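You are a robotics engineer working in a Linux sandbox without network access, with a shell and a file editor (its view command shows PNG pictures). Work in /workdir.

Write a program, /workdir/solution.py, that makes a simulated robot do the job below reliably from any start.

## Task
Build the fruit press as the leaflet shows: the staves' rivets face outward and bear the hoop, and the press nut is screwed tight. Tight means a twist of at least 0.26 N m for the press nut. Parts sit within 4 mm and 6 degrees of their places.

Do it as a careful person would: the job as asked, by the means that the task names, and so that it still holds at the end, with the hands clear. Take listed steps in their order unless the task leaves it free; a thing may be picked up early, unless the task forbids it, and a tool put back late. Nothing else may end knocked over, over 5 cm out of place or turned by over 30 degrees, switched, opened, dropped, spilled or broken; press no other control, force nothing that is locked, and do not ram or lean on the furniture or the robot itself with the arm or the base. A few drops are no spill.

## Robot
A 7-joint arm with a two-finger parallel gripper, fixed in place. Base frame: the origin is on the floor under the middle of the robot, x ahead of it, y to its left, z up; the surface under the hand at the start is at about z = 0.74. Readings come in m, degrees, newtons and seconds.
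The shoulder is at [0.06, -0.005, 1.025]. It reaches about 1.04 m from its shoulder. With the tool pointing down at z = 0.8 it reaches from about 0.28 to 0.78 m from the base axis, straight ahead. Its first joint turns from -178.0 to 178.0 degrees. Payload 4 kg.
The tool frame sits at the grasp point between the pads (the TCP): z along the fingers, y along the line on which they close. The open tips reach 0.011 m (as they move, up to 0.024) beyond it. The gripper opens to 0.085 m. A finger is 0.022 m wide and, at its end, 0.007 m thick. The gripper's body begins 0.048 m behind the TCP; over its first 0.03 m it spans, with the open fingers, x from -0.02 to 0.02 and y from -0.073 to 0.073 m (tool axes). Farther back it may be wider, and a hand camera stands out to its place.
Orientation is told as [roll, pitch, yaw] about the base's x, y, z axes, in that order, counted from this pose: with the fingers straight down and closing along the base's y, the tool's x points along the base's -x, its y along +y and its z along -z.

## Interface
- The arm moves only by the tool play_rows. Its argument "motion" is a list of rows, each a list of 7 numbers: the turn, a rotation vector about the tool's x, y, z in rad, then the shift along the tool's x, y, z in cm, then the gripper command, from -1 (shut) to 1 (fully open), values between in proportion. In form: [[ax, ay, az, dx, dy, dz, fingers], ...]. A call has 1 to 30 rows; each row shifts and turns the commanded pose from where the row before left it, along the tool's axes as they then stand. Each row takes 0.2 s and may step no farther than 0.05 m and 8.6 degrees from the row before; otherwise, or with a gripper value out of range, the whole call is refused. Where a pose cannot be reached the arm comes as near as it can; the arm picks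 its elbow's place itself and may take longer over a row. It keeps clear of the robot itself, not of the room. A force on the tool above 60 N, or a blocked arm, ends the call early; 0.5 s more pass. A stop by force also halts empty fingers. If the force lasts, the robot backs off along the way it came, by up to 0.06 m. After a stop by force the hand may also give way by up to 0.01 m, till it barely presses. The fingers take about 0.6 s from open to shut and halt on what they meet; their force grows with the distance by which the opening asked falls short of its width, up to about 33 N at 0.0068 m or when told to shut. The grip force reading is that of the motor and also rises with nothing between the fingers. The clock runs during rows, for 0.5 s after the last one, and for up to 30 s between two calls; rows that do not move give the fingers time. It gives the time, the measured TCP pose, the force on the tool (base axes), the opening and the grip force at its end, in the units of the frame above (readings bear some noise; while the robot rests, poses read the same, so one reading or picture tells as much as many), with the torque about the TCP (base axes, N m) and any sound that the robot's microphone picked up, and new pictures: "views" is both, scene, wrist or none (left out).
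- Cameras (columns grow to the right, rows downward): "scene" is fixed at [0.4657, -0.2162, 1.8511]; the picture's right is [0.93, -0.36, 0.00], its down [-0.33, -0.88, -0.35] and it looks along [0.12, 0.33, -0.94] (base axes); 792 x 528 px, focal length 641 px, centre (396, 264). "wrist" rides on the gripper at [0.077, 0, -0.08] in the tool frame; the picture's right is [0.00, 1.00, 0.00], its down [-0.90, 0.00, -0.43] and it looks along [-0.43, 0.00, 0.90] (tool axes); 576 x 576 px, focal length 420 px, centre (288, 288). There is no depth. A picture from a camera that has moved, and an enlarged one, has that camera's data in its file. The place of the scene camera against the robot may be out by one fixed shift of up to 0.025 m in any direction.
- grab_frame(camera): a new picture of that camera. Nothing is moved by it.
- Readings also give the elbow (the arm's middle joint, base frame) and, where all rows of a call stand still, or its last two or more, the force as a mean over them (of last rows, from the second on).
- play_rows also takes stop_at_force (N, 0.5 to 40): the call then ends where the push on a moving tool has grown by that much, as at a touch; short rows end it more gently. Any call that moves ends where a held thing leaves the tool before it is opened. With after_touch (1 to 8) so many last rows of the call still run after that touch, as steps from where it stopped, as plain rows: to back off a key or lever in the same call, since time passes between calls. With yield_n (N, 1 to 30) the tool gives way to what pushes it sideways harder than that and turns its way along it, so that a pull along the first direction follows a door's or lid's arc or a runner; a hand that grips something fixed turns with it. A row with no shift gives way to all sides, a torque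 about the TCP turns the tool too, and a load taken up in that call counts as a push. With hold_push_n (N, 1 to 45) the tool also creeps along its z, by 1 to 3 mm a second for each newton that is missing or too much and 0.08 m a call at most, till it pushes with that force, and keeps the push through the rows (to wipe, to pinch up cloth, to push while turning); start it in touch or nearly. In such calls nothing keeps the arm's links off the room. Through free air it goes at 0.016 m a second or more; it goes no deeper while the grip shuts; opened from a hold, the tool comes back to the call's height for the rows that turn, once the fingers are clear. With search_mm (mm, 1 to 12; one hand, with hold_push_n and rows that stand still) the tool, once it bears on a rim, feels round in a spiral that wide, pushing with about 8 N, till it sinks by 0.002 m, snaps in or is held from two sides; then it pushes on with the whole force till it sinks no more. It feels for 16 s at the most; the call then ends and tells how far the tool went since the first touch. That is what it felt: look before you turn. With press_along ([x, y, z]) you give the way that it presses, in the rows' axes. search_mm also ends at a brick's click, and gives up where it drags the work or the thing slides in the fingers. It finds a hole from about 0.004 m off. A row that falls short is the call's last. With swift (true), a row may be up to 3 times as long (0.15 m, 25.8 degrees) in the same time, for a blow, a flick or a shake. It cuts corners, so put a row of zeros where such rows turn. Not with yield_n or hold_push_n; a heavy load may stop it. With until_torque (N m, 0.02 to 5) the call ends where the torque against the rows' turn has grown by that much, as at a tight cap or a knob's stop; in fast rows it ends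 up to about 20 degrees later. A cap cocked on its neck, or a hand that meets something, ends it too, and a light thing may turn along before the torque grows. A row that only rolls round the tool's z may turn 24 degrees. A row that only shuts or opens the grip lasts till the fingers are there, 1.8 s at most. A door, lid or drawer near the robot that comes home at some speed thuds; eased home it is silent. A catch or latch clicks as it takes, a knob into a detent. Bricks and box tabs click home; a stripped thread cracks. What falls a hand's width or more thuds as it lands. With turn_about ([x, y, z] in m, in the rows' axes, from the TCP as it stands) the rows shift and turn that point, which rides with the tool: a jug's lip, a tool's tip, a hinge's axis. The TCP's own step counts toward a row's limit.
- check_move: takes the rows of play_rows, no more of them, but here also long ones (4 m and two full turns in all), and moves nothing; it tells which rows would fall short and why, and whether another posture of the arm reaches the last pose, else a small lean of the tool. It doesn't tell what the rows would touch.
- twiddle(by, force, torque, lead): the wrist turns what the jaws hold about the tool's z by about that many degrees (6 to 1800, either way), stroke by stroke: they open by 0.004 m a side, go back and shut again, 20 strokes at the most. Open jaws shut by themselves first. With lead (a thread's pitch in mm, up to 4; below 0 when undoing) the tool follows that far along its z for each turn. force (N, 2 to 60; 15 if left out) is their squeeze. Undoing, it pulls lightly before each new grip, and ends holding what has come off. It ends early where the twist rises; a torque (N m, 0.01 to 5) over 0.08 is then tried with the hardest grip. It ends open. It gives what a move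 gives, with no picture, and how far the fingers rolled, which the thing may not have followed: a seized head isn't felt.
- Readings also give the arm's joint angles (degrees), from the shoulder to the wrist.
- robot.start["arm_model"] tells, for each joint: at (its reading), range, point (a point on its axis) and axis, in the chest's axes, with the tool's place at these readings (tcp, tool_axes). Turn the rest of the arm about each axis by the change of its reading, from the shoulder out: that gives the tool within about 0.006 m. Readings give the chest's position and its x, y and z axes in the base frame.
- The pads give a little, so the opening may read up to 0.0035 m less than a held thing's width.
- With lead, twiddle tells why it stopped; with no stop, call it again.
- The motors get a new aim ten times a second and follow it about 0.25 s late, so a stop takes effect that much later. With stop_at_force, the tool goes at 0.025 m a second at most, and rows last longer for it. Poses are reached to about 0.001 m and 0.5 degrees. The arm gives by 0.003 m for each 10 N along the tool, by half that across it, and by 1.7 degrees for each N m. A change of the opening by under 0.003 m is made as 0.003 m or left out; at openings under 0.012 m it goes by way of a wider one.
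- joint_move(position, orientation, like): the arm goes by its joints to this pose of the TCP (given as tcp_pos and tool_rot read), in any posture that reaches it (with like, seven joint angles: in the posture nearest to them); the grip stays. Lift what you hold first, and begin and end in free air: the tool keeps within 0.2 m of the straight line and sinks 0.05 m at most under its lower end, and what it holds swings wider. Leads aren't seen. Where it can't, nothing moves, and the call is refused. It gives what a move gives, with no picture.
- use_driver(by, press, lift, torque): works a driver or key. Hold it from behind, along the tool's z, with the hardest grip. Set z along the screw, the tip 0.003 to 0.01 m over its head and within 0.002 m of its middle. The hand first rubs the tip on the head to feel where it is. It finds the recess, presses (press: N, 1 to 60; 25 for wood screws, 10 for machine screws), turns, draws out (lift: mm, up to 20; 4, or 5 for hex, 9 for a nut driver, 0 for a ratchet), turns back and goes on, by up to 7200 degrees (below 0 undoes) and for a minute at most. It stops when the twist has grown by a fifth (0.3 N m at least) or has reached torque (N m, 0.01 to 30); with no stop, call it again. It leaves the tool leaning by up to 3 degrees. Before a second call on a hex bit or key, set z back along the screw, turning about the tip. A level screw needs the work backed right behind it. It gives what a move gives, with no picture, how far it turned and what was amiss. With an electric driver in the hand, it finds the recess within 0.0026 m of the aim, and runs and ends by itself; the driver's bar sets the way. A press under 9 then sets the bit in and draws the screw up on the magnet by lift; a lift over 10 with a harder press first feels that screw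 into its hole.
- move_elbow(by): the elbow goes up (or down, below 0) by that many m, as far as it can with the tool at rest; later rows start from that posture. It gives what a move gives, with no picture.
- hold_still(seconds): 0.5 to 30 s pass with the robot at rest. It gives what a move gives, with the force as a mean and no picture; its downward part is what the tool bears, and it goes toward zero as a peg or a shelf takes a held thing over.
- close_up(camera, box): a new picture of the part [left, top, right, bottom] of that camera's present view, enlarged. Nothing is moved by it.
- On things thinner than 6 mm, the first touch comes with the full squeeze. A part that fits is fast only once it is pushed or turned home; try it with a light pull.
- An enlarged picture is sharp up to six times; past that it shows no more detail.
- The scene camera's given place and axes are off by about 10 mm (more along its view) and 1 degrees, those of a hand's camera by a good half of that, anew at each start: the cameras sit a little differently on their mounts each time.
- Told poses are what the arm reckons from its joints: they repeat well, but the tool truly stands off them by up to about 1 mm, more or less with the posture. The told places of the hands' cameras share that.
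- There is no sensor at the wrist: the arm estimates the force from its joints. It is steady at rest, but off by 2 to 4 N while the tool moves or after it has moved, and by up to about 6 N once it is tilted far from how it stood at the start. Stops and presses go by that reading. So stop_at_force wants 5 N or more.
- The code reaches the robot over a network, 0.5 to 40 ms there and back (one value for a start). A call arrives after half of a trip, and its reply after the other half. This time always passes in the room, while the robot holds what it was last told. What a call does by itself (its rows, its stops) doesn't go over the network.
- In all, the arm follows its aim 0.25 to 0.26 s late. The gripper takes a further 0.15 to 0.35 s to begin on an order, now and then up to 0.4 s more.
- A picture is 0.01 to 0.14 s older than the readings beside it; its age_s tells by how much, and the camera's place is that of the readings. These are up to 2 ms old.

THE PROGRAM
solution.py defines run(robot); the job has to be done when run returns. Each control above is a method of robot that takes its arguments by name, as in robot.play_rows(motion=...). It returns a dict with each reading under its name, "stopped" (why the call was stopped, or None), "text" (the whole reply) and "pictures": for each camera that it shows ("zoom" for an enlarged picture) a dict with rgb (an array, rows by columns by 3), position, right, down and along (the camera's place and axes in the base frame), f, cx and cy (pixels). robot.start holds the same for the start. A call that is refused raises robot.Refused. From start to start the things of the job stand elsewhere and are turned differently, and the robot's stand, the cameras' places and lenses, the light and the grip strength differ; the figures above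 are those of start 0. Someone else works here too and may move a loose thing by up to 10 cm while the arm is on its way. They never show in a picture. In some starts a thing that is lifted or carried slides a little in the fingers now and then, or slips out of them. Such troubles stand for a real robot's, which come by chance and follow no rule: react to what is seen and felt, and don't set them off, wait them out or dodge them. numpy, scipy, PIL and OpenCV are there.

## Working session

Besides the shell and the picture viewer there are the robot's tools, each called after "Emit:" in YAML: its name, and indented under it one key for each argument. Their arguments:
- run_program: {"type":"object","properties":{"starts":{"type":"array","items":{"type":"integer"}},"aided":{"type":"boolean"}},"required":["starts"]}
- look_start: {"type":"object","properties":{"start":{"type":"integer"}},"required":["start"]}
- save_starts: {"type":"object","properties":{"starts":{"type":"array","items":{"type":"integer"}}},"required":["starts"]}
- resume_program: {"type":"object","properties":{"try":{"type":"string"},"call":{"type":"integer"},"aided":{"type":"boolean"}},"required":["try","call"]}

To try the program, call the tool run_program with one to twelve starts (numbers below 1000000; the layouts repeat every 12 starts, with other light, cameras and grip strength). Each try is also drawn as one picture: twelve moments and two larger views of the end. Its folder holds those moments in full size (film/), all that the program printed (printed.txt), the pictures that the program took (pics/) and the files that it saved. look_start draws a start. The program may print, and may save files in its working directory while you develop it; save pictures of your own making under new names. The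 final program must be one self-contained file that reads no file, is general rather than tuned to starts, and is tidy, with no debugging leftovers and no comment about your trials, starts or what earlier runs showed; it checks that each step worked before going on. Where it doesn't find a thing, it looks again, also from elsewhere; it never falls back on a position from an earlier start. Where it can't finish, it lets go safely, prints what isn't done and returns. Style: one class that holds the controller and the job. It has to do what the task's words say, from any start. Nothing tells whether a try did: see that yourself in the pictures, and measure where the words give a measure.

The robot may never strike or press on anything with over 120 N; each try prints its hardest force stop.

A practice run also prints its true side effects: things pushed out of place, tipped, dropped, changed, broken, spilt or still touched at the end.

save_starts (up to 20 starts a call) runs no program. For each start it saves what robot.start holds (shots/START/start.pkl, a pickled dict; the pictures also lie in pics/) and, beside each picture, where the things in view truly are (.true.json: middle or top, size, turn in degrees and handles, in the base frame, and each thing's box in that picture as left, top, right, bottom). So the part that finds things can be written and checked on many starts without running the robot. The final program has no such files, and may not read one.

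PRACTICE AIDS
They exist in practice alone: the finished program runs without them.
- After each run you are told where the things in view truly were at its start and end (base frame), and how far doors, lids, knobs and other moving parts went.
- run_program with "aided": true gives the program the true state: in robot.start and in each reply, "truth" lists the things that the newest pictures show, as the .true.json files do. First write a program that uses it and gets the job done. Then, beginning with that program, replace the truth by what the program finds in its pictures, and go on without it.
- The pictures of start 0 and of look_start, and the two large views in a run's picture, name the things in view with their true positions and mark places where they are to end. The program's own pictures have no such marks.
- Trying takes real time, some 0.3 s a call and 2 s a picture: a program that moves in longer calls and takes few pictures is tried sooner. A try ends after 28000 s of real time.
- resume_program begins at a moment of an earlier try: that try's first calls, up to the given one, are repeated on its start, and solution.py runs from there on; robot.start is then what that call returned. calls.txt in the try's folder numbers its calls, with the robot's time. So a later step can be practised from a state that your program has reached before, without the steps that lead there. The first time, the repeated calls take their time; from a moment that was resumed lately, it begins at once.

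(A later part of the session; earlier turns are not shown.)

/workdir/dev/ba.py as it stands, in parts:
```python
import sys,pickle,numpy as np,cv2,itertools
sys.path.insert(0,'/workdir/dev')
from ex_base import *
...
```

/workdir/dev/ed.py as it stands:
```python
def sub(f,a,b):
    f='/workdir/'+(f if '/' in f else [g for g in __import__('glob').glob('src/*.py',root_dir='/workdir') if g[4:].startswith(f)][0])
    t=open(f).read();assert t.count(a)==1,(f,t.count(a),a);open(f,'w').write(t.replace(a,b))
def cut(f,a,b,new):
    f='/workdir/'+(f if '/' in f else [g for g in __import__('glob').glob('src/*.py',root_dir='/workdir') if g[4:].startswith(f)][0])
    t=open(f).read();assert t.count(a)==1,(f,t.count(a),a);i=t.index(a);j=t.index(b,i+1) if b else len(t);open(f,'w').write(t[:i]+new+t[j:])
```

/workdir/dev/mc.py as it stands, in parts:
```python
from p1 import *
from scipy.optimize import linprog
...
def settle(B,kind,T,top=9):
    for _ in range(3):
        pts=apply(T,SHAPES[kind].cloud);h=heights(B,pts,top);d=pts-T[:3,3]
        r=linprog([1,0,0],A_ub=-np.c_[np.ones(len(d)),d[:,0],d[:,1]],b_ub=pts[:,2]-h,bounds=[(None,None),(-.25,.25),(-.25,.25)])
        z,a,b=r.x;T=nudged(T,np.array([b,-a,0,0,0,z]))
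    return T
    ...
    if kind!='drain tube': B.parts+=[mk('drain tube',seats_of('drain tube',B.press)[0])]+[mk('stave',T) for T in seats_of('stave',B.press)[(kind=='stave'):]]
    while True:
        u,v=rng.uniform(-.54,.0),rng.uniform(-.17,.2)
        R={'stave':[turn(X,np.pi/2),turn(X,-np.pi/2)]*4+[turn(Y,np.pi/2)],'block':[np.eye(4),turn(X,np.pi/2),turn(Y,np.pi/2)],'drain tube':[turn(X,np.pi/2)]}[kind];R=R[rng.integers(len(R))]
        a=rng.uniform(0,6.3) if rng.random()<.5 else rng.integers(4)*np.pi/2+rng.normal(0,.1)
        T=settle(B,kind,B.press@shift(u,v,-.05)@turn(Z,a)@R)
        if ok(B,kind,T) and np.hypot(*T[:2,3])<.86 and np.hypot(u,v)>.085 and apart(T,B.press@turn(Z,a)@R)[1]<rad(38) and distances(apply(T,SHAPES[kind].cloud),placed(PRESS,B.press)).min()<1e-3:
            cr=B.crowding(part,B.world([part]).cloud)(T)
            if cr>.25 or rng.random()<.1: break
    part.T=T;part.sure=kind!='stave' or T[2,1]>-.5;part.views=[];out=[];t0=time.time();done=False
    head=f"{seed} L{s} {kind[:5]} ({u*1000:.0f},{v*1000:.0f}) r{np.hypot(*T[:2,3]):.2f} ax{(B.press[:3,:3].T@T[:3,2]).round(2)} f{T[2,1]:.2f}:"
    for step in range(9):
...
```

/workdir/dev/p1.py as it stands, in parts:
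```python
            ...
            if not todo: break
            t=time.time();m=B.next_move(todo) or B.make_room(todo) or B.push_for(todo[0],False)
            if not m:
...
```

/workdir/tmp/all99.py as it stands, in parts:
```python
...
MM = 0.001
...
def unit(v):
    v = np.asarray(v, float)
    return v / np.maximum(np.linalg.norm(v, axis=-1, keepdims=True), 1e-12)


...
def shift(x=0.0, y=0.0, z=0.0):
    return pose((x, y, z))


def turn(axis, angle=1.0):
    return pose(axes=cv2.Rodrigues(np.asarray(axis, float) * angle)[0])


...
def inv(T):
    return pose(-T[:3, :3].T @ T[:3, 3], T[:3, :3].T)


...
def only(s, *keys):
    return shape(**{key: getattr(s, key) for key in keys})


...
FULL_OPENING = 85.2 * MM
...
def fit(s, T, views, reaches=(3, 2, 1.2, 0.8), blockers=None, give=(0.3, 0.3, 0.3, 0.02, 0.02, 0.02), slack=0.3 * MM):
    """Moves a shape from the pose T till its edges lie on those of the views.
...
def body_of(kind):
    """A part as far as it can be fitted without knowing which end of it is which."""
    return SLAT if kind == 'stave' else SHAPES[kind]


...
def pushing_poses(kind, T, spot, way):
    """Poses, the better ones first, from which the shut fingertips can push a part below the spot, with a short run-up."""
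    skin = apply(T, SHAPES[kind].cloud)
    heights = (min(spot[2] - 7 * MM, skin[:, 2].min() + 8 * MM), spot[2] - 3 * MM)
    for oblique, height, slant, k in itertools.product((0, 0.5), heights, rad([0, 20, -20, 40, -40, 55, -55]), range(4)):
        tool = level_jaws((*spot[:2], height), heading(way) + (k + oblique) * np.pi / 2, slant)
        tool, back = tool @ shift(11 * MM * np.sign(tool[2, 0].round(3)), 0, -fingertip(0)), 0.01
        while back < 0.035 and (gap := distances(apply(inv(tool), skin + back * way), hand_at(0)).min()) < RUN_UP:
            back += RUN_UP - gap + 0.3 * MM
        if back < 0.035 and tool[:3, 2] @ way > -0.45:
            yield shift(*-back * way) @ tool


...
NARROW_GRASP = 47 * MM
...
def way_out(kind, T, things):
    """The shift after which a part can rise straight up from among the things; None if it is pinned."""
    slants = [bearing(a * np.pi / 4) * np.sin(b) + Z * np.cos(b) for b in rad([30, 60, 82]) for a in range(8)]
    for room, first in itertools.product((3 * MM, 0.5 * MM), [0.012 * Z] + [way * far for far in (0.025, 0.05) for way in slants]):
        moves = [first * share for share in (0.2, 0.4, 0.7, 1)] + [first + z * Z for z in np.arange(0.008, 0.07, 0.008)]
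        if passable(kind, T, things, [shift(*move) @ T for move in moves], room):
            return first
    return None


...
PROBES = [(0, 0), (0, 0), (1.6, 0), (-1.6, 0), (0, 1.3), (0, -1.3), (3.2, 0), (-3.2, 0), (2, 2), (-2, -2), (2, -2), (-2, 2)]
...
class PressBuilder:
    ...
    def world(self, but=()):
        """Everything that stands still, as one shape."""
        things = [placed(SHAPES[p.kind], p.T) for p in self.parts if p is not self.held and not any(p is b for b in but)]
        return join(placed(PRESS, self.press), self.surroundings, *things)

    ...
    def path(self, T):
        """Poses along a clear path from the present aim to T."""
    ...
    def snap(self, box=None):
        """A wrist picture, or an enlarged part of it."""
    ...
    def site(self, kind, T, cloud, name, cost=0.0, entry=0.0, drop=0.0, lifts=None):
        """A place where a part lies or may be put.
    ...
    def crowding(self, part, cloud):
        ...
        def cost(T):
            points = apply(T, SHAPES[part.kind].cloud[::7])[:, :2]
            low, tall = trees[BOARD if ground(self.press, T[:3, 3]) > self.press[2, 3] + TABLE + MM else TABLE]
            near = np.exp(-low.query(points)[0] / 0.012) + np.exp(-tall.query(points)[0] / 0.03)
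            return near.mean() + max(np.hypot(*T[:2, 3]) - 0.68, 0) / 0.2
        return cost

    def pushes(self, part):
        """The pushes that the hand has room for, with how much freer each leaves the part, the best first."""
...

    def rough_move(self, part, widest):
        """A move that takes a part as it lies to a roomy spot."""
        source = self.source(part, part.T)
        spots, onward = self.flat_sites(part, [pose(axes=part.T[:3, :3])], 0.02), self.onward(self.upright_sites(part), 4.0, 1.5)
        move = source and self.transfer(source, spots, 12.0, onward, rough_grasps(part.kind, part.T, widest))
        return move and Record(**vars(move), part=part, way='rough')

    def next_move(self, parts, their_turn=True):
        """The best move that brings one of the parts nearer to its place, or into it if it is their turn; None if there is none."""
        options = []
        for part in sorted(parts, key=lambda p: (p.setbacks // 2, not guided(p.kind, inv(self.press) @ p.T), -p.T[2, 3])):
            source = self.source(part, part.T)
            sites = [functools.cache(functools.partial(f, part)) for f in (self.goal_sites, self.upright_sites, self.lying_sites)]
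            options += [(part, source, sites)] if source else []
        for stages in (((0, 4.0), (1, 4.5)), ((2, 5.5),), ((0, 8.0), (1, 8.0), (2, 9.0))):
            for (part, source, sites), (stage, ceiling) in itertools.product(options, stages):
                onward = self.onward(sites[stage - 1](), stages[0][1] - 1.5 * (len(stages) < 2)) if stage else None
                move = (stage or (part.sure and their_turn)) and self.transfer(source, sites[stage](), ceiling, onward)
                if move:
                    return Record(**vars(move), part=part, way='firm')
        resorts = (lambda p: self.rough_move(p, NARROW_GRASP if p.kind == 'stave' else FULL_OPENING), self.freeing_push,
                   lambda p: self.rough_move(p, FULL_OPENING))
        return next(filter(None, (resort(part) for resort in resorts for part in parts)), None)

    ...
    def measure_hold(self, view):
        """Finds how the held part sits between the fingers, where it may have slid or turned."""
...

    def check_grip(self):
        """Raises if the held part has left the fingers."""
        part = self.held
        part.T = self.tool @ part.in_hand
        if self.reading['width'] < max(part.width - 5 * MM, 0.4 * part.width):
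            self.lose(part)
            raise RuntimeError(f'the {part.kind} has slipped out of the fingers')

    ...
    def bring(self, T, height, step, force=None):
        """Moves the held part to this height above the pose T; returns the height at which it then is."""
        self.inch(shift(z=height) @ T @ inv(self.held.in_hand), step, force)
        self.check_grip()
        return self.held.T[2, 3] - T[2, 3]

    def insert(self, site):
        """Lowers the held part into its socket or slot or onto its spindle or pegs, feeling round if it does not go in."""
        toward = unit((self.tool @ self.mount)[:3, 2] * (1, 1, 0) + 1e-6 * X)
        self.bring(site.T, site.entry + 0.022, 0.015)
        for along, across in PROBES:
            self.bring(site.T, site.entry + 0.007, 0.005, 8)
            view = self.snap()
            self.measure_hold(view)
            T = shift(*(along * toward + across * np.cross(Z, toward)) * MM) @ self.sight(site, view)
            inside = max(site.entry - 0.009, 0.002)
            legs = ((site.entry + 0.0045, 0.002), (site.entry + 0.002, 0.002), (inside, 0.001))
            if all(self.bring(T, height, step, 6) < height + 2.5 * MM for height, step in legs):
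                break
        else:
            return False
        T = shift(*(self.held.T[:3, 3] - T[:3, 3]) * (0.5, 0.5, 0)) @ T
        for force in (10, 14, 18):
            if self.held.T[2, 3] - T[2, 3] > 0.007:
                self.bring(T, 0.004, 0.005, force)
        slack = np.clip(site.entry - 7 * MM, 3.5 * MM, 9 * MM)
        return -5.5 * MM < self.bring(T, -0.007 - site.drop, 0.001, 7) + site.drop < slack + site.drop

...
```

```bash
cd /workdir; rm -rf runs/023_*/ck runs/022_*/ck; cat > tmp/e1.py <<'EOT'
import sys;sys.path.insert(0,'/workdir/dev')
from ed import *
sub('60','''        for along, across in PROBES:
            self.bring(site.T, site.entry + 0.007, 0.005, 8)
            view = self.snap()
            self.measure_hold(view)
''','''        for tries, (along, across) in enumerate(PROBES):
            self.bring(site.T, site.entry + 0.007, 0.005, 8)
            view, stubborn = self.snap(), tries > 0 and self.held.kind == 'stave'
            self.measure_hold(view)
            if stubborn:
                self.measure_roll(view)
''')
sub('60','''            if all(self.bring(T, height, step, 6) < height''','''            if all(self.bring(T, height, step, 10 if stubborn else 6) < height''')
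sub('60','''    def check_grip(self):''','''    def measure_roll(self, view):
        """Finds how far an upright stave is turned about its length between the fingers."""
        blockers, give = only(self.world(), 'boxes', 'drums'), (0.002, 0.002, 0.04) + (0.3 * MM,) * 3
        T, _ = fit(body_of('stave'), view.tool @ self.held.in_hand, [view], (1.2, 1, 0.8, 0.6), blockers, give, 1e-6)
        self.held.in_hand = inv(view.tool) @ T

    def check_grip(self):''')
sub('55','''        resorts = (lambda p: self.rough_move(p, NARROW_GRASP if p.kind == 'stave' else FULL_OPENING), self.freeing_push,
                   lambda p: self.rough_move(p, FULL_OPENING))
''','''        resorts = (lambda p: self.rough_move(p, NARROW_GRASP if p.kind == 'stave' else FULL_OPENING), self.freeing_push,
                   self.easing_push, lambda p: self.rough_move(p, FULL_OPENING))
''')
sub('55','''    def rough_move(self, part, widest):''','''    def easing_push(self, part):
        """A push along the ground that leaves a part clearly freer, while that has not been tried too often."""
        push = next(self.pushes(part), None) if part.moves < 10 else None
        return push if push and push.gain > 0.05 else None

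    def rough_move(self, part, widest):''')
sub('55','''            return near.mean() + max(np.hypot(*T[:2, 3]) - 0.68, 0) / 0.2
''','''            crosswise = abs(np.cross(T[:3, 2], unit(T[:3, 3] * (1, 1, 0)))[2])
            return near.mean() + max(np.hypot(*T[:2, 3]) - 0.68, 0) / 0.2 * (0.6 + crosswise)
''')
sub('45',"tool[:3, 2] @ way > -0.45","tool[:3, 2] @ way > -0.7")
sub('45',"for far in (0.025, 0.05)","for far in (0.025, 0.05, 0.08)")
EOT
python3 tmp/e1.py; sed -i 's/B.push_for(todo\[0\],False)/next(B.pushes(todo[0]),None)/' dev/p1.py
cd dev; sed -i 's/if ok(B,kind,T) and np.hypot(\*T\[:2,3\])<.86/if ok(B,kind,T) and float(os.environ.get("RMIN",0))<np.hypot(*T[:2,3])<float(os.environ.get("RMAX",.86))/; s/^from p1 import \*/from p1 import *\nimport os/' mc.py; cat both.sh; cat lib.py | head -30
```

```text
export OMP_NUM_THREADS=1 OPENBLAS_NUM_THREADS=1
python3 $1 0 1 2 3 4 5 > ../tmp/o1 2>&1 & python3 $1 6 7 8 9 10 11 > ../tmp/o2 2>&1; wait; cat ../tmp/o1 ../tmp/o2
import glob,pickle,sys,time
def load(upto='99'):
    g=sys._getframe(1).f_globals
    import os
    txt=''.join(open(f).read() for f in sorted(glob.glob('/workdir/src/*.py')) if f.split('/')[-1][:2]<=upto)
    f=f'/workdir/tmp/all{upto}.py';open(f+str(os.getpid()),'w').write(txt);os.replace(f+str(os.getpid()),f)
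    exec(compile(txt,f,'exec'),g)
def mont(ims,out,cols=3,scale=1.):
    sys.path.insert(0,'/workdir'); import mont as m; m.mont(ims,out,cols,scale)
def dataset(path):
    g=sys._getframe(1).f_globals
    import numpy as np
    d=pickle.load(open(path if isinstance(path,str) else f'/workdir/data/s{path}.pkl','rb'))
    d['views']=[undump(v,g) for v in d['views']]
    return g['Record'](**d)
def undump(v,g):
    view=g['make_view'](dict(rgb=v['rgb'],f=v['f'],cx=v['centre'][0]+.5,cy=v['centre'][1]+.5),v['eye'],g['Record'](**v['hand']))
    view.tool=v['tool'];return view
NAMES={'press stave':'stave','pressing block':'block','press hoop':'hoop','pressing plate':'plate','brass washer':'washer'}
def truths(d):
    import numpy as np
    return [(NAMES.get(t['name'],t['name']),np.array(t['centre']),t) for t in d.truth]
def crops(views,point,radius,shapes=(),n=6,size=280,blockers=None):
    g=sys._getframe(1).f_globals;import numpy as np,cv2
    out=[]
    for v in g['showing'](views,point,n):
        px,dep=g['project'](v,point);k=size/(2*radius*v.f/dep)
        M=np.array([[k,0,size/2-k*px[0]],[0,k,size/2-k*px[1]]])
        im=cv2.warpAffine(v.rgb,M,(size,size),flags=cv2.INTER_CUBIC)
        for j,s in enumerate(shapes):
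```

```bash
cd /workdir/dev; export OMP_NUM_THREADS=1 OPENBLAS_NUM_THREADS=1; (RMIN=0.80 RMAX=0.93 timeout 540 python3 mc.py 1000 1040 > ../tmp/o1 2>&1 & timeout 540 python3 mc.py 2000 2060 block drain_tube > ../tmp/o2 2>&1; wait); cut -c1-230 ../tmp/o1; echo; cut -c1-200 ../tmp/o2
```

```text
 1000 L4 stave (-474,115) r0.81 ax[0.99 0.09 0.11] f0.99: rack c2.7 w30 g7 l24/60 3s
 1001 L5 stave (-431,63) r0.86 ax[ 0.89 -0.42  0.17] f0.98: rack c3.3 w30 g7 l36/45 1s
 1002 L6 stave (-477,160) r0.83 ax[ 0.52 -0.85  0.08] f-1.00: rack c3.2 w30 g7 l26/60 2s
 1003 L7 stave (-515,194) r0.92 ax[ 0.98  0.18 -0.  ] f0.00: push [ -50. -138.   -0.] l40 | rack c4.3 w30 g7 l30/60 11s

 2000 L8 block (-395,186) r0.74 ax[0.08 1.   0.  ] f-0.00: block>press c2.0 w22 g7 l30/60 2s
 2001 L9 drain (-358,199) r0.80 ax[ 1.   -0.09  0.  ] f1.00: drain>press c2.5 w26 g7 l30/60 2s
 2002 L10 block (-458,-50) r0.68 ax[-0.58 -0.81 -0.09] f0.98: block>press c2.3 w54 g7 l36/60 0s
 2003 L11 drain (-381,156) r0.78 ax[-0.13  0.99 -0.  ] f1.00: drain>press c2.2 w26 g7 l30/60 1s
 2004 L0 block (-194,-62) r0.48 ax[-0.06 -1.    0.  ] f-0.00: block>press c2.0 w22 g7 l30/60 0s
 2005 L1 drain (-152,9) r0.60 ax[ 0.01  1.   -0.  ] f1.00: drain>press c2.3 w26 g7 l31/60 1s
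 2006 L2 block (-22,-142) r0.44 ax[-0. -0.  1.] f-0.00: block>press c1.0 w54 g7 l0/0 0s
 2007 L3 drain (-130,8) r0.59 ax[-0.75  0.58  0.32] f0.85: drain>press c1.7 w26 g7 l15/60S 1s
FAIL 2008 L4 block (-57,84) r0.66 ax[1.   0.03 0.  ] f1.00: push [18. 11.  0.] l0 | push [15.  3.  0.] l0 | push [-13.  -7.  -0.] l20 | push [-11. -10.  -0.] l40 | push [-10. -11.  -0.] l55 | push [19
 2009 L5 drain (-482,0) r0.85 ax[-0.61  0.79  0.  ] f1.00: drain>press c2.5 w26 g7 l31/60 1s
 2010 L6 block (-409,46) r0.70 ax[ 0.64 -0.77 -0.  ] f0.00: block>press c2.2 w22 g7 l30/60 0s
 2011 L7 drain (-136,-77) r0.55 ax[-1.    0.02  0.  ] f1.00: drain>press c2.2 w26 g7 l30/60 1s
 2012 L8 block (-331,-10) r0.53 ax[-0.89  0.37  0.27] f0.82: block>press c3.7 w54 g7 l50/30 0s
 2013 L9 drain (-242,33) r0.62 ax[-0.09  0.95 -0.29] f0.95: drain>press c1.9 w26 g7 l28/45 2s
 2014 L10 block (-44,94) r0.73 ax[ 1.    0.08 -0.  ] f1.00: push [12.  9. -0.] l0 | push [-10. -11.   0.] l40 | push [-13. -16.   0.] l55 | push [-11. -18.   0.] l40 | push [-35. -37.   0.] l55 | push
 2015 L11 drain (-194,150) r0.70 ax[-0.3  -0.92  0.27] f0.96: drain>press c1.7 w26 g7 l15/60 2s
 2016 L0 block (-523,-43) r0.53 ax[0. 0. 1.] f-0.00: block>press c0.8 w54 g7 l15/15 1s
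 2017 L1 drain (-131,1) r0.60 ax[ 0.92 -0.14 -0.36] f0.93: drain>press c1.7 w26 g7 l25/45S 2s
 2018 L2 block (-28,127) r0.71 ax[-0.15  0.07  0.99] f0.00: block>press c2.2 w54 g4 l9/0 0s
 2019 L3 drain (-462,-6) r0.65 ax[-0.18 -0.98  0.  ] f1.00: drain>press c2.2 w26 g7 l30/60 1s
 2020 L4 block (-490,136) r0.84 ax[-0. -0.  1.] f0.00: block>press c1.7 w54 g7 l30/30 0s
 2021 L5 drain (-131,178) r0.80 ax[-0.01  0.98 -0.2 ] f0.98: drain>press c1.8 w26 g7 l21/60 2s
 2022 L6 block (-401,37) r0.69 ax[-0.63 -0.74  0.24] f0.95: block>press c2.3 w54 g7 l62/15 0s
 2023 L7 drain (-386,148) r0.83 ax[-0.99 -0.13  0.  ] f1.00: drain>flat ROUGH c3.6 w44 g7 l35/35 7s
 2024 L8 block (-108,51) r0.59 ax[0.35 0.94 0.  ] f1.00: block>flat c1.1 w36 g7 l15/15S 2s
 2025 L9 drain (-133,188) r0.77 ax[-1.   -0.01 -0.  ] f1.00: push [-53.  91.  -0.] l20 | drain>press c2.2 w26 g7 l30/60 4s
 2026 L10 block (-443,67) r0.77 ax[0.76 0.62 0.19] f0.97: block>flat c1.2 w36 g7 l12/15 2s
 2027 L11 drain (-536,-27) r0.73 ax[ 0.  1. -0.] f1.00: drain>press c2.2 w26 g7 l45/45 1s
 2028 L0 block (-445,-85) r0.47 ax[-0.89  0.19 -0.41] f0.91: block>press c2.2 w54 g7 l36/30 0s
 2029 L1 drain (-390,-16) r0.58 ax[-0.34  0.89  0.32] f0.91: drain>press c1.8 w26 g7 l11/60 1s
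 2030 L2 block (-326,128) r0.80 ax[0.24 0.33 0.91] f0.00: block>press c2.3 w22 g7 l36/60 0s
 2031 L3 drain (-332,26) r0.63 ax[-0.02 -0.95  0.32] f0.94: drain>press c1.7 w26 g7 l12/60 2s
 2032 L4 block (-261,57) r0.67 ax[ 0.   -0.33  0.95] f0.00: block>press c1.1 w54 g7 l24/15 1s
 2033 L5 drain (-451,38) r0.85 ax[-0.96 -0.22 -0.17] f0.98: drain>press c1.9 w26 g7 l36/45 1s
 2034 L6 block (-511,122) r0.82 ax[ 0.93  0.37 -0.  ] f0.00: block>flat c0.8 w36 g7 l15/15 3s
 2035 L7 drain (-448,131) r0.83 ax[0.98 0.1  0.18] f0.98: drain>press c1.9 w26 g7 l27/60 0s
 2036 L8 block (-77,-115) r0.44 ax[0.09 1.   0.  ] f1.00: block>flat c1.2 w36 g7 l15/15 3s
 2037 L9 drain (-218,27) r0.61 ax[-0.01  0.95 -0.32] f0.94: drain>press c1.9 w26 g7 l25/60 2s
 2038 L10 block (-184,194) r0.83 ax[ 0.73 -0.69  0.  ] f0.00: block>press c1.9 w22 g7 l30/60 0s
 2039 L11 drain (-454,78) r0.75 ax[-0.99 -0.07 -0.16] f0.95: drain>press c1.8 w26 g7 l21/60 1s
 2040 L0 block (-276,18) r0.55 ax[ 0.1   0.99 -0.  ] f1.00: block>flat c2.6 w54 g7 l30/60 1s
 2041 L1 drain (-319,9) r0.59 ax[-0.98  0.21  0.  ] f1.00: drain>press c1.9 w26 g7 l30/60 1s
 2042 L2 block (-56,174) r0.76 ax[-0.01  0.37  0.93] f0.28: block>press c2.4 w22 g7 l47/60 0s
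 2043 L3 drain (-345,36) r0.64 ax[ 1.   -0.05 -0.  ] f1.00: push [-28.  18.   0.] l0 | drain>press c3.3 w26 g4 l30/60 5s
 2044 L4 block (-295,155) r0.77 ax[ 1.   -0.01  0.  ] f0.00: block>press c1.9 w22 g7 l30/60 1s
 2045 L5 drain (-482,-55) r0.81 ax[-0.18  0.98  0.  ] f1.00: drain>press c2.2 w26 g7 l30/60 1s
 2046 L6 block (-312,-157) r0.48 ax[ 0. -0.  1.] f-0.00: block>press c0.8 w54 g7 l15/15 1s
 2047 L7 drain (-277,27) r0.68 ax[ 0.11  0.94 -0.32] f0.94: drain>press c1.7 w26 g7 l27/45 2s
 2048 L8 block (-120,157) r0.69 ax[-0. -0.  1.] f-0.00: block>press c0.8 w54 g7 l15/15 1s
 2049 L9 drain (-350,-8) r0.60 ax[ 0.13 -0.91 -0.4 ] f0.91: drain>press c1.7 w26 g7 l8/60 1s
 2050 L10 block (-83,175) r0.81 ax[-0.01  0.33  0.94] f0.22: block>press c2.5 w54 g7 l48/60 0s
 2051 L11 drain (-74,-123) r0.41 ax[ 1.   -0.07 -0.  ] f1.00: drain>press c2.1 w26 g7 l45/45 1s
 2052 L0 block (-337,87) r0.62 ax[ 0.84 -0.55  0.  ] f-0.00: block>press c1.9 w22 g7 l30/60 0s
 2053 L1 drain (-127,88) r0.68 ax[-0.95  0.05  0.32] f0.94: drain>press c1.7 w26 g7 l14/60 2s
 2054 L2 block (-268,8) r0.66 ax[0.04 1.   0.  ] f0.00: block>press c2.1 w22 g7 l30/60 1s
 2055 L3 drain (-136,198) r0.78 ax[-0.95 -0.31  0.  ] f1.00: drain>press c2.6 w26 g7 l31/60 1s
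 2056 L4 block (-460,45) r0.74 ax[-0. -0.  1.] f0.00: block>press c0.8 w54 g7 l15/15 1s
 2057 L5 drain (-238,93) r0.77 ax[-0.98 -0.18 -0.  ] f1.00: drain>press c1.9 w26 g7 l31/60 1s
 2058 L6 block (-295,1) r0.60 ax[-0.99 -0.1   0.  ] f1.00: block>flat c1.5 w54 g7 l30/60 1s
 2059 L7 drain (-389,157) r0.84 ax[-0.58 -0.82 -0.  ] f1.00: drain>press c2.7 w26 g7 l31/60 1s
```

```bash
cd /workdir/dev; export OMP_NUM_THREADS=1 OPENBLAS_NUM_THREADS=1; grep -E '^(FAIL 2008| 2014)' ../tmp/o2; python3 - <<'EOT'
t=open('mc.py').read()
t=t.replace("    while True:\n        u,v=","    for attempt in range(400):\n        u,v=").replace("            if cr>.25 or rng.random()<.1: break\n","            if cr>.25 or rng.random()<.1: break\n    else: continue\n")
t=t.replace("        T=settle(B,kind,B.press@shift(u,v,-.05)@turn(Z,a)@R)\n","        if np.hypot(*(B.press@shift(u,v))[:2,3])<float(os.environ.get('RMIN',0)): continue\n        T=settle(B,kind,B.press@shift(u,v,-.05)@turn(Z,a)@R)\n")
open('mc.py','w').write(t)
EOT
(RMIN=0.80 RMAX=0.95 timeout 500 python3 mc.py 1000 1050 > ../tmp/o1 2>&1 & timeout 500 python3 mc.py 3000 3090 > ../tmp/o2 2>&1; wait); cut -c1-230 ../tmp/o1; echo; wc -l ../tmp/o2;  grep -E 'FAIL|\|.*\|.*\|' ../tmp/o2 | cut -c1-260
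```

```text
FAIL 2008 L4 block (-57,84) r0.66 ax[1.   0.03 0.  ] f1.00: push [18. 11.  0.] l0 | push [15.  3.  0.] l0 | push [-13.  -7.  -0.] l20 | push [-11. -10.  -0.] l40 | push [-10. -11.  -0.] l55 | push [19.  8.  0.] l20 | push [ -7. -13.  -0.] l20 216s
 2014 L10 block (-44,94) r0.73 ax[ 1.    0.08 -0.  ] f1.00: push [12.  9. -0.] l0 | push [-10. -11.   0.] l40 | push [-13. -16.   0.] l55 | push [-11. -18.   0.] l40 | push [-35. -37.   0.] l55 | push [-24. -45.   0.] l55 | block>flat ROUGH c4.6 w64 g7 l20/20S 148s
 1000 L4 stave (-474,115) r0.81 ax[0.99 0.09 0.11] f0.99: rack c2.7 w30 g7 l24/60 3s
 1001 L5 stave (-431,63) r0.86 ax[ 0.89 -0.42  0.17] f0.98: rack c3.3 w30 g7 l36/45 1s
 1002 L6 stave (-477,160) r0.83 ax[ 0.52 -0.85  0.08] f-1.00: rack c3.2 w30 g7 l26/60 2s
 1003 L7 stave (-515,194) r0.92 ax[ 0.98  0.18 -0.  ] f0.00: push [ -50. -138.   -0.] l40 | rack c4.3 w30 g7 l30/60 11s
 1005 L9 stave (-496,174) r0.83 ax[0.99 0.1  0.  ] f1.00: flat ROUGH c5.3 w38 g7 l50/50 4s
 1006 L10 stave (-243,189) r0.83 ax[-0.13  0.99 -0.09] f-1.00: flat c1.5 w30 g7 l25/34 2s
 1007 L11 stave (-502,132) r0.82 ax[ 0.54 -0.84  0.08] f-1.00: rack c3.0 w30 g7 l26/60 2s
 1009 L1 stave (-2,195) r0.82 ax[-0.02  0.99 -0.13] f0.99: flat c2.0 w30 g7 l8/15 3s
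 1010 L2 stave (-489,28) r0.81 ax[-1.   -0.06 -0.  ] f1.00: flat c2.2 w30 g7 l15/15 4s
 1011 L3 stave (-539,143) r0.82 ax[-0.06  1.   -0.  ] f1.00: flat c2.5 w30 g7 l15/15 3s
 1012 L4 stave (-447,186) r0.86 ax[0.13 0.99 0.  ] f1.00: flat c2.6 w30 g7 l30/30 3s
 1013 L5 stave (-303,137) r0.84 ax[-0.99 -0.11 -0.  ] f1.00: flat c7.2 w30 g4 l45/45 2s
 1014 L6 stave (-532,99) r0.82 ax[ 0.74 -0.66  0.08] f-1.00: rack c2.9 w30 g7 l26/60 2s
 1015 L7 stave (-401,122) r0.81 ax[-0.06  0.95 -0.29] f0.00: flat ROUGH c1.5 w10 g7 l20/20 3s
 1017 L9 stave (-502,182) r0.84 ax[ 0.38  0.93 -0.  ] f1.00: flat c3.3 w30 g7 l30/30 3s
 1018 L10 stave (-251,192) r0.83 ax[ 1.    0.04 -0.  ] f0.00: push [28. 18. -0.] l20 | push [68. 80. -0.] l40 | rack c3.5 w30 g7 l30/60 21s
 1019 L11 stave (-517,119) r0.82 ax[ 0.77  0.64 -0.  ] f1.00: push [  25. -145.    0.] l40 | flat c2.1 w30 g7 l0/0 7s
 1021 L1 stave (-506,191) r0.81 ax[-0.66  0.75  0.08] f-1.00: flat c1.6 w30 g7 l19/19 3s
 1022 L2 stave (-540,170) r0.95 ax[-0.04 -1.    0.08] f-1.00: rack c3.0 w30 g7 l56/30 3s
 1023 L3 stave (-502,162) r0.82 ax[-0.92 -0.38  0.08] f-1.00: push [ -20. -146.    0.] l40 | flat c1.3 w30 g7 l4/4 7s
 1024 L4 stave (-517,158) r0.87 ax[1.   0.04 0.08] f-1.00: rack c3.0 w30 g7 l56/30 3s
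 1025 L5 stave (-355,125) r0.86 ax[-0.83 -0.49  0.27] f-0.96: push [ 91. -52.  -0.] l40 | rack c2.4 w30 g7 l13/60 5s
 1026 L6 stave (-467,183) r0.85 ax[-0.21 -0.98  0.  ] f1.00: rack c3.5 w30 g7 l30/60 2s
 1027 L7 stave (-536,180) r0.92 ax[ 0.67 -0.74 -0.  ] f0.00: press c3.4 w9 g7 l60/30 0s
 1029 L9 stave (-537,128) r0.80 ax[-0.74 -0.67 -0.  ] f1.00: push [  31. -144.    0.] l20 | rack c3.4 w30 g7 l30/60 4s
 1030 L10 stave (-149,182) r0.81 ax[-0.99 -0.14 -0.  ] f0.90: push [-7. 51. -0.] l20 | flat ROUGH c4.0 w44 g7 l20/20 16s
 1031 L11 stave (-418,167) r0.81 ax[ 0.06 -0.97  0.22] f-0.98: rack c2.4 w30 g7 l47/30 2s
 1033 L1 stave (-50,193) r0.80 ax[ 0.11 -0.97  0.2 ] f-0.98: flat c1.5 w30 g7 l18/26 3s
 1034 L2 stave (-509,188) r0.94 ax[0.63 0.77 0.08] f-1.00: push [ 58. -48.   0.] l40 | flat c2.1 w30 g7 l34/34 5s
 1035 L3 stave (-537,153) r0.82 ax[ 1.   0.1 -0. ] f1.00: flat ROUGH c5.2 w38 g7 l50/50 2s
 1036 L4 stave (-420,150) r0.81 ax[-1.   0.1 -0. ] f1.00: flat c2.3 w30 g7 l30/30 3s
 1037 L5 stave (-304,133) r0.84 ax[ 1.   -0.05 -0.  ] f1.00: push [147.  -8.  -0.] l40 | flat c2.3 w30 g7 l15/15S 6s
 1038 L6 stave (-532,84) r0.81 ax[-0.99 -0.16  0.  ] f0.00: flat ROUGH c1.5 w12 g7 l20/20 3s
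 1039 L7 stave (-384,139) r0.82 ax[-0.17 -0.95  0.27] f0.96: rack c3.6 w30 g7 l15/60 2s
 1041 L9 stave (-527,149) r0.82 ax[1.   0.03 0.08] f-1.00: rack c3.0 w30 g7 l56/30 2s
 1042 L10 stave (-415,159) r0.85 ax[ 0.04 -0.97  0.25] f-0.97: rack c2.7 w30 g7 l46/30 2s
 1043 L11 stave (-441,147) r0.80 ax[-0.76  0.61 -0.25] f0.97: flat c2.1 w30 g7 l16/30 3s
 1045 L1 stave (-9,180) r0.80 ax[-1.   -0.02  0.02] f-0.93: push [-147.   -3.    0.] l20 | flat ROUGH c4.3 w44 g7 l20/20 15s
 1046 L2 stave (-493,131) r0.89 ax[-0.92 -0.39  0.08] f-1.00: push [ -13. -104.   -0.] l40 | flat c1.7 w30 g7 l19/19 7s
 1047 L3 stave (-450,189) r0.82 ax[ 0.99  0.1  -0.  ] f1.00: flat ROUGH c5.9 w38 g7 l50/50 2s
 1048 L4 stave (-536,131) r0.86 ax[-0.01 -1.    0.08] f-1.00: rack c2.6 w30 g7 l26/60 3s
 1049 L5 stave (-401,32) r0.82 ax[-1.   -0.08 -0.  ] f0.85: flat ROUGH c4.4 w34 g7 l20/20 3s

90 ../tmp/o2
```

```bash
cd /workdir; sed -n 80,90p src/10_math.py; cat src/32_search.py src/34_find.py src/40_arm.py
```

```text
def dot(a, b):
    return np.einsum('...i,...i->...', a, b)


def hand_mask(view):
    """True where the hand does not cover the picture."""
    if 'free' not in view.maps:
        grid = np.stack(np.meshgrid(np.arange(3, view.size[0], 6), np.arange(3, view.size[1], 6)), -1)
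        covered = hidden(view.eye[:3, 3] + 3.0 * rays(view, grid).reshape(-1, 3), view.eye[:3, 3], view.hand, -2 * MM)
        covered = cv2.dilate(covered.reshape(grid.shape[:2]).astype(np.uint8), np.ones((3, 3), np.uint8))
        view.maps['free'] = cv2.resize(1 - covered, tuple(view.size), interpolation=cv2.INTER_NEAREST)
    return view.maps['free']


def edge_field(view, blur):
    """Thinned edges as (cos, sin) of twice their normal's angle, weighted by clearness and spread by blur pixels."""
    if 'edges' not in view.maps:
        smooth = cv2.GaussianBlur(view.light, (0, 0), 0.6)
        grey = smooth.mean(2, keepdims=True)
        channels = np.concatenate([grey, 1.15 * (smooth - grey)], 2)
        gx, gy = (cv2.Sobel(channels, cv2.CV_32F, *order, scale=0.25) for order in ((1, 0), (0, 1)))
        field = cv2.GaussianBlur(np.stack([dot(gx, gx) - dot(gy, gy), 2 * dot(gx, gy)], -1), (0, 0), 0.7)
        size = np.sqrt(np.hypot(field[..., 0], field[..., 1]))
        angle = np.arctan2(field[..., 1], field[..., 0]) / 2
        grid = np.stack(np.meshgrid(*[np.arange(n, dtype=np.float32) for n in view.size]), -1)
        step = np.stack([np.cos(angle), np.sin(angle)], -1)
        ridge = (size >= sample(size, grid + step)) & (size > sample(size, grid - step))
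        clear = np.maximum(size - 1.5 * np.median(size), 0)
        weight = ridge * hand_mask(view) * clear / (clear + 0.03) / np.abs(step).max(-1) / (size ** 2 + 1e-9)
        view.maps['edges'] = (field * weight[..., None]).astype(np.float16)
    blur = max(1, round(blur))
    if blur not in view.maps:
        field = cv2.GaussianBlur(view.maps['edges'].astype(np.float32), (0, 0), blur) * np.float32(2.5 * blur)
        view.maps[blur] = field / np.maximum(np.hypot(field[..., :1], field[..., 1:]), 1)
    return view.maps[blur]


def support(view, points, tangents, tolerance):
    """How well an edge of the picture runs through each point along its tangent (0 to 1), and whether it is in view."""
    pixels, depth = project(view, points)
    along = project(view, points + tangents * 1e-3)[0] - pixels
    seen = within(view, pixels) & (sample(hand_mask(view), pixels) > 0)
    if not seen.any():
        return np.zeros(seen.shape), seen
    field = sample(edge_field(view, tolerance * view.f / np.median(depth[seen][::7])), pixels)
    x, y = along[..., 0], along[..., 1]
    agree = np.maximum(field[..., 0] * (y * y - x * x) - field[..., 1] * 2 * x * y, 0) / (x * x + y * y + 1e-12)
    return seen * agree ** 3 / (dot(field, field) + 1e-6), seen


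def rate(s, T, views, twists, tolerance, blockers=None, samples=70):
    """Edge support of a shape at T nudged by each of the twists."""
    here = placed(only(s, 'wire', 'rods', 'balls', 'boxes', 'drums'), T)
    turns = Rotation.from_rotvec(twists[:, :3]).as_matrix().transpose(0, 2, 1)
    total, count = np.zeros(len(twists)), np.full(len(twists), 10.0)
    for view in views:
        eye = view.eye[:3, 3]
        points, tangents, _ = outline(here, eye)
        keep = ~hidden(points, eye, here)
        if blockers is not None:
            keep[keep] = ~hidden(points[keep], eye, blockers)
        keep = np.flatnonzero(keep)[::max(1, keep.sum() // samples)]
        if len(keep):
            value, seen = support(view, (points[keep] - T[:3, 3]) @ turns + T[:3, 3] + twists[:, None, 3:], tangents[keep] @ turns, tolerance)
            total, count = total + value.sum(1), count + seen.sum(1)
    return total / count


def twist_grid(rx=(0,), ry=(0,), rz=(0,), x=(0,), y=(0,), z=(0,)):
    return np.stack(np.meshgrid(rx, ry, rz, x, y, z), -1).reshape(-1, 6).astype(float)


def best_of(s, T, views, twists, tolerance, blockers=None):
    scores = np.concatenate([rate(s, T, views, twists[i:i + 4000], tolerance, blockers) for i in range(0, len(twists), 4000)])
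    return nudged(T, twists[np.argmax(scores)]), scores.max()


def steps(limit, step):
    return np.arange(-round(limit / step), round(limit / step) + 1) * step


LEVEL = (1e-5, 1e-5, 0.3, 0.02, 0.02, 0.02)


def find_ring(view, T, radius):
    """The socket ring's pose in one view, up to a tenth of a turn, searched for within a radius of T."""
    coarse = join(rim(98.5, -6, step=14), rim(72, 0, step=14), rim(53.5, 0, step=14))
    T, _ = best_of(coarse, T, [view], twist_grid(x=steps(radius, 0.004), y=steps(radius, 0.004), z=steps(0.015, 0.015)), 0.003)
    toward = unit(view.eye[:3, 3] - T[:3, 3])
    twists = twist_grid(rz=rad(steps(18, 3)), x=steps(0.006, 0.002), y=steps(0.006, 0.002), z=steps(0.024, 0.006))
    twists[:, 3:] += np.outer(twists[:, 5], toward - Z)
    T, _ = best_of(RING, T, [view], twists, 0.0012)
    return fit(RING, T, [view], (2, 1.5, 1.2, 1.0, 0.8, 0.8), give=(0.02, 0.02) + LEVEL[2:], slack=1e-6)


def calibrate(s, T, views, mount, reaches):
    """Finds the camera's true mount on the hand and the level pose T of a shape that all the views show."""
    for reach in reaches:
        here, rows, misses, weights = placed(s, T), [], [], []
        for i, view in enumerate(views):
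            view.eye = view.tool @ mount
            points, ways, miss, clear = edge_pulls(here, view, reach * MM)
            shifts = np.zeros((len(points), len(views), 3))
            shifts[:, i] = ways
            axes = view.eye[:3, :3]
            rows.append(np.c_[np.cross(points - T[:3, 3], ways), ways, -np.cross(points - view.eye[:3, 3], ways) @ axes,
                              -ways @ axes, shifts.reshape(len(points), 3 * len(views))])
            misses.append(miss)
            weights.append(clear ** 2)
        stiffness = np.r_[LEVEL, [0.02] * 3, [0.01] * 3, [0.25 * MM] * 3 * len(views)] ** -2.0
        x = robust_solve(np.concatenate(rows), np.concatenate(misses), np.concatenate(weights), stiffness, 0, 0.5 * reach * MM)
        T, mount = nudged(T, x[:6]), mount @ nudged(np.eye(4), x[6:12])
    for view in views:
        view.eye = view.tool @ mount
        view.maps.clear()
    return T, mount


def rough_mount(views, rings, mount):
    """The mount under which the ring, found in each view alone, comes to lie in one place; and that place."""
    rows = [np.c_[np.eye(3), -view.eye[:3, :3]] for view in views]
    prior = np.c_[np.zeros((3, 3)), 0.05 * np.eye(3)]
    x = np.linalg.lstsq(np.concatenate(rows + [prior]), np.concatenate([ring[:3, 3] for ring in rings] + [np.zeros(3)]), rcond=None)[0]
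    yaw = np.angle(sum(np.exp(10j * heading(ring[:3, 0])) for ring in rings)) / 10
    return pose(x[:3]) @ turn(Z, yaw), mount @ shift(*x[3:])


# ---------------------------------------------------------------- finding things

TABLE_GUESS = 0.74


def red_places(view, z):
    """Middles of the red patches in a view, taken to be at the height z, the largest first."""
    red, green, blue = np.moveaxis(view.light, 2, 0)
    mask = cv2.morphologyEx((red - green > 0.62).astype(np.uint8), cv2.MORPH_CLOSE, np.ones((9, 9), np.uint8))
    _, _, stats, middles = cv2.connectedComponentsWithStats(mask)
    places = [on_level(view, middles[i], z) for i in np.argsort(-stats[:, 4]) if i and stats[i, 4] > 100]
    return [p for p in places if 0.35 < np.hypot(p[0], p[1]) < 0.85][:3]


def unexplored(press):
    """A lid over all that may stand about before it has been looked at: high beyond the board, low over it."""
    away = heading(press[:3, 3])
    spots = np.array([(x, y) for x in steps(0.45, 0.015) for y in steps(0.7, 0.015)])
    height = np.where(spots[:, 0] > 0.2, 0.3, 0.13) + TABLE
    return shape(cloud=apply(pose(press[:3, 3]) @ turn(Z, away), np.c_[spots, height]))


# ---------------------------------------------------------------- the arm

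DOWN = np.diag([-1.0, 1.0, -1.0])
LEAST_SPARE = rad(1.5)


def tool_pose(reading):
    return pose(reading['tcp_pos'], Rotation.from_euler('xyz', reading['tool_rot'], degrees=True).as_matrix() @ DOWN)


def arm_of(start):
    """The arm as shoulder, elbow and wrist, each a single point."""
    model = start['arm_model']
    points = np.array(model['point'] + [model['tcp']])
    lengths = [np.linalg.norm(points[j] - points[i]) for i, j in ((1, 3), (3, 5), (5, 7))]
    return Record(shoulder=np.r_[points[0, :2], points[1, 2]] + start['chest position'], lengths=lengths, limits=rad(model['range']))


def forward(arm, q):
    """Tool pose, elbow and wrist at the joint angles q."""
    T, joints = pose(arm.shoulder), []
    for (twist, bend), length in zip(((q[0], q[1]), (-q[2], q[3]), (-q[4], q[5])), arm.lengths):
        T = T @ turn(Z, twist) @ turn(Y, bend) @ shift(z=length)
        joints.append(T[:3, 3])
    return T @ turn(Z, np.pi - q[6]), joints[0], joints[1]


def postures(arm, T, swivels):
    """Joint angles for a tool pose, one row for each swivel of the elbow away from straight up; None if too far."""
    upper, fore, hand = arm.lengths
    span = T[:3, 3] - hand * T[:3, 2] - arm.shoulder
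    reach = np.linalg.norm(span)
    if not upper - fore < reach < upper + fore:
        return None
    axes = frame(arm.shoulder, span, Z)[:3, :3]
    out = (upper ** 2 - fore ** 2 + reach ** 2) / (2 * reach)
    side = np.sqrt(upper ** 2 - out ** 2)
    e1 = np.c_[side * np.cos(swivels), side * np.sin(swivels), np.full(len(swivels), out)] @ axes.T / upper
    e2 = (span - upper * e1) / fore
    hinge = unit(np.cross(e1, e2))

    def twist_bend_twist(M, free):
        first, bend = np.arctan2(M[:, 1, 2], M[:, 0, 2]), np.arccos(np.clip(M[:, 2, 2], -1, 1))
        last = np.arctan2(M[:, 2, 1], -M[:, 2, 0])
        flip = np.abs((first, last)[free]) > rad((125, 90)[free])
        wrapped = [(a + np.pi * flip + np.pi) % (2 * np.pi) - np.pi for a in (first, last)]
        return wrapped[0], np.where(flip, -bend, bend), wrapped[1]

    q1, q2, q3 = twist_bend_twist(np.stack([np.cross(hinge, e1), hinge, e1], 2), 1)
    q5, q6, q7 = twist_bend_twist(np.stack([np.cross(hinge, e2), hinge, e2], 1) @ T[:3, :3] * (-1, -1, 1), 0)
    return np.c_[q1, q2, -q3, np.arccos(np.clip(dot(e1, e2), -1, 1)), -q5, q6, -q7]


def posture(arm, T, spare=rad(5)):
    """The most comfortable joint angles for a tool pose and their strain (0 is easy); (None, inf) if a joint has too little to spare."""
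    swivels = rad([0, -12, 12, -24, 24])
    q = postures(arm, T, swivels)
    if q is None:
        return None, np.inf
    room = np.minimum(q - arm.limits[:, 0], arm.limits[:, 1] - q) - spare
    room[:, 3] = np.minimum(room[:, 3], q[:, 3] - rad(17) - spare)
    strain = np.maximum(1 - room / rad(22), 0).sum(1) + 2 * np.abs(swivels) + np.maximum(np.abs(q[:, 4]) - rad(60), 0)
    strain[(room < 0).any(1)] = np.inf
    best = np.argmin(strain)
    return (q[best], strain[best]) if np.isfinite(strain[best]) else (None, np.inf)


def between(A, B, step=0.045, angle=rad(8)):
    """Evenly spaced poses after A up to B."""
    twist = twist_between(A, B)
    count = int(max(1, np.ceil(np.linalg.norm(twist[3:]) / step), np.ceil(np.linalg.norm(twist[:3]) / angle)))
    return [nudged(A, twist * k / count) for k in range(1, count + 1)]


def rows_for(start, poses, fingers):
    steps = [inv(a) @ b for a, b in zip([start] + poses, poses)]
    return [[*map(float, rotvec(s)), *map(float, 100 * s[:3, 3]), float(fingers)] for s in steps]


def twist_between(A, B):
    return np.r_[rotvec(B[:3, :3] @ A[:3, :3].T), B[:3, 3] - A[:3, 3]]


def stride(A, B, step):
    """The move from A to B as a share of what one row may do, if no point of the hand is to go much beyond step."""
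    distance, angle = apart(A, B)
    return max(distance / step, angle / min(rad(8), step / 0.12))


def effort(q1, q2):
    return (np.abs(q1 - q2) * (1.6, 1.6, 0.3, 1, 0.7, 1, 1)).max()
```

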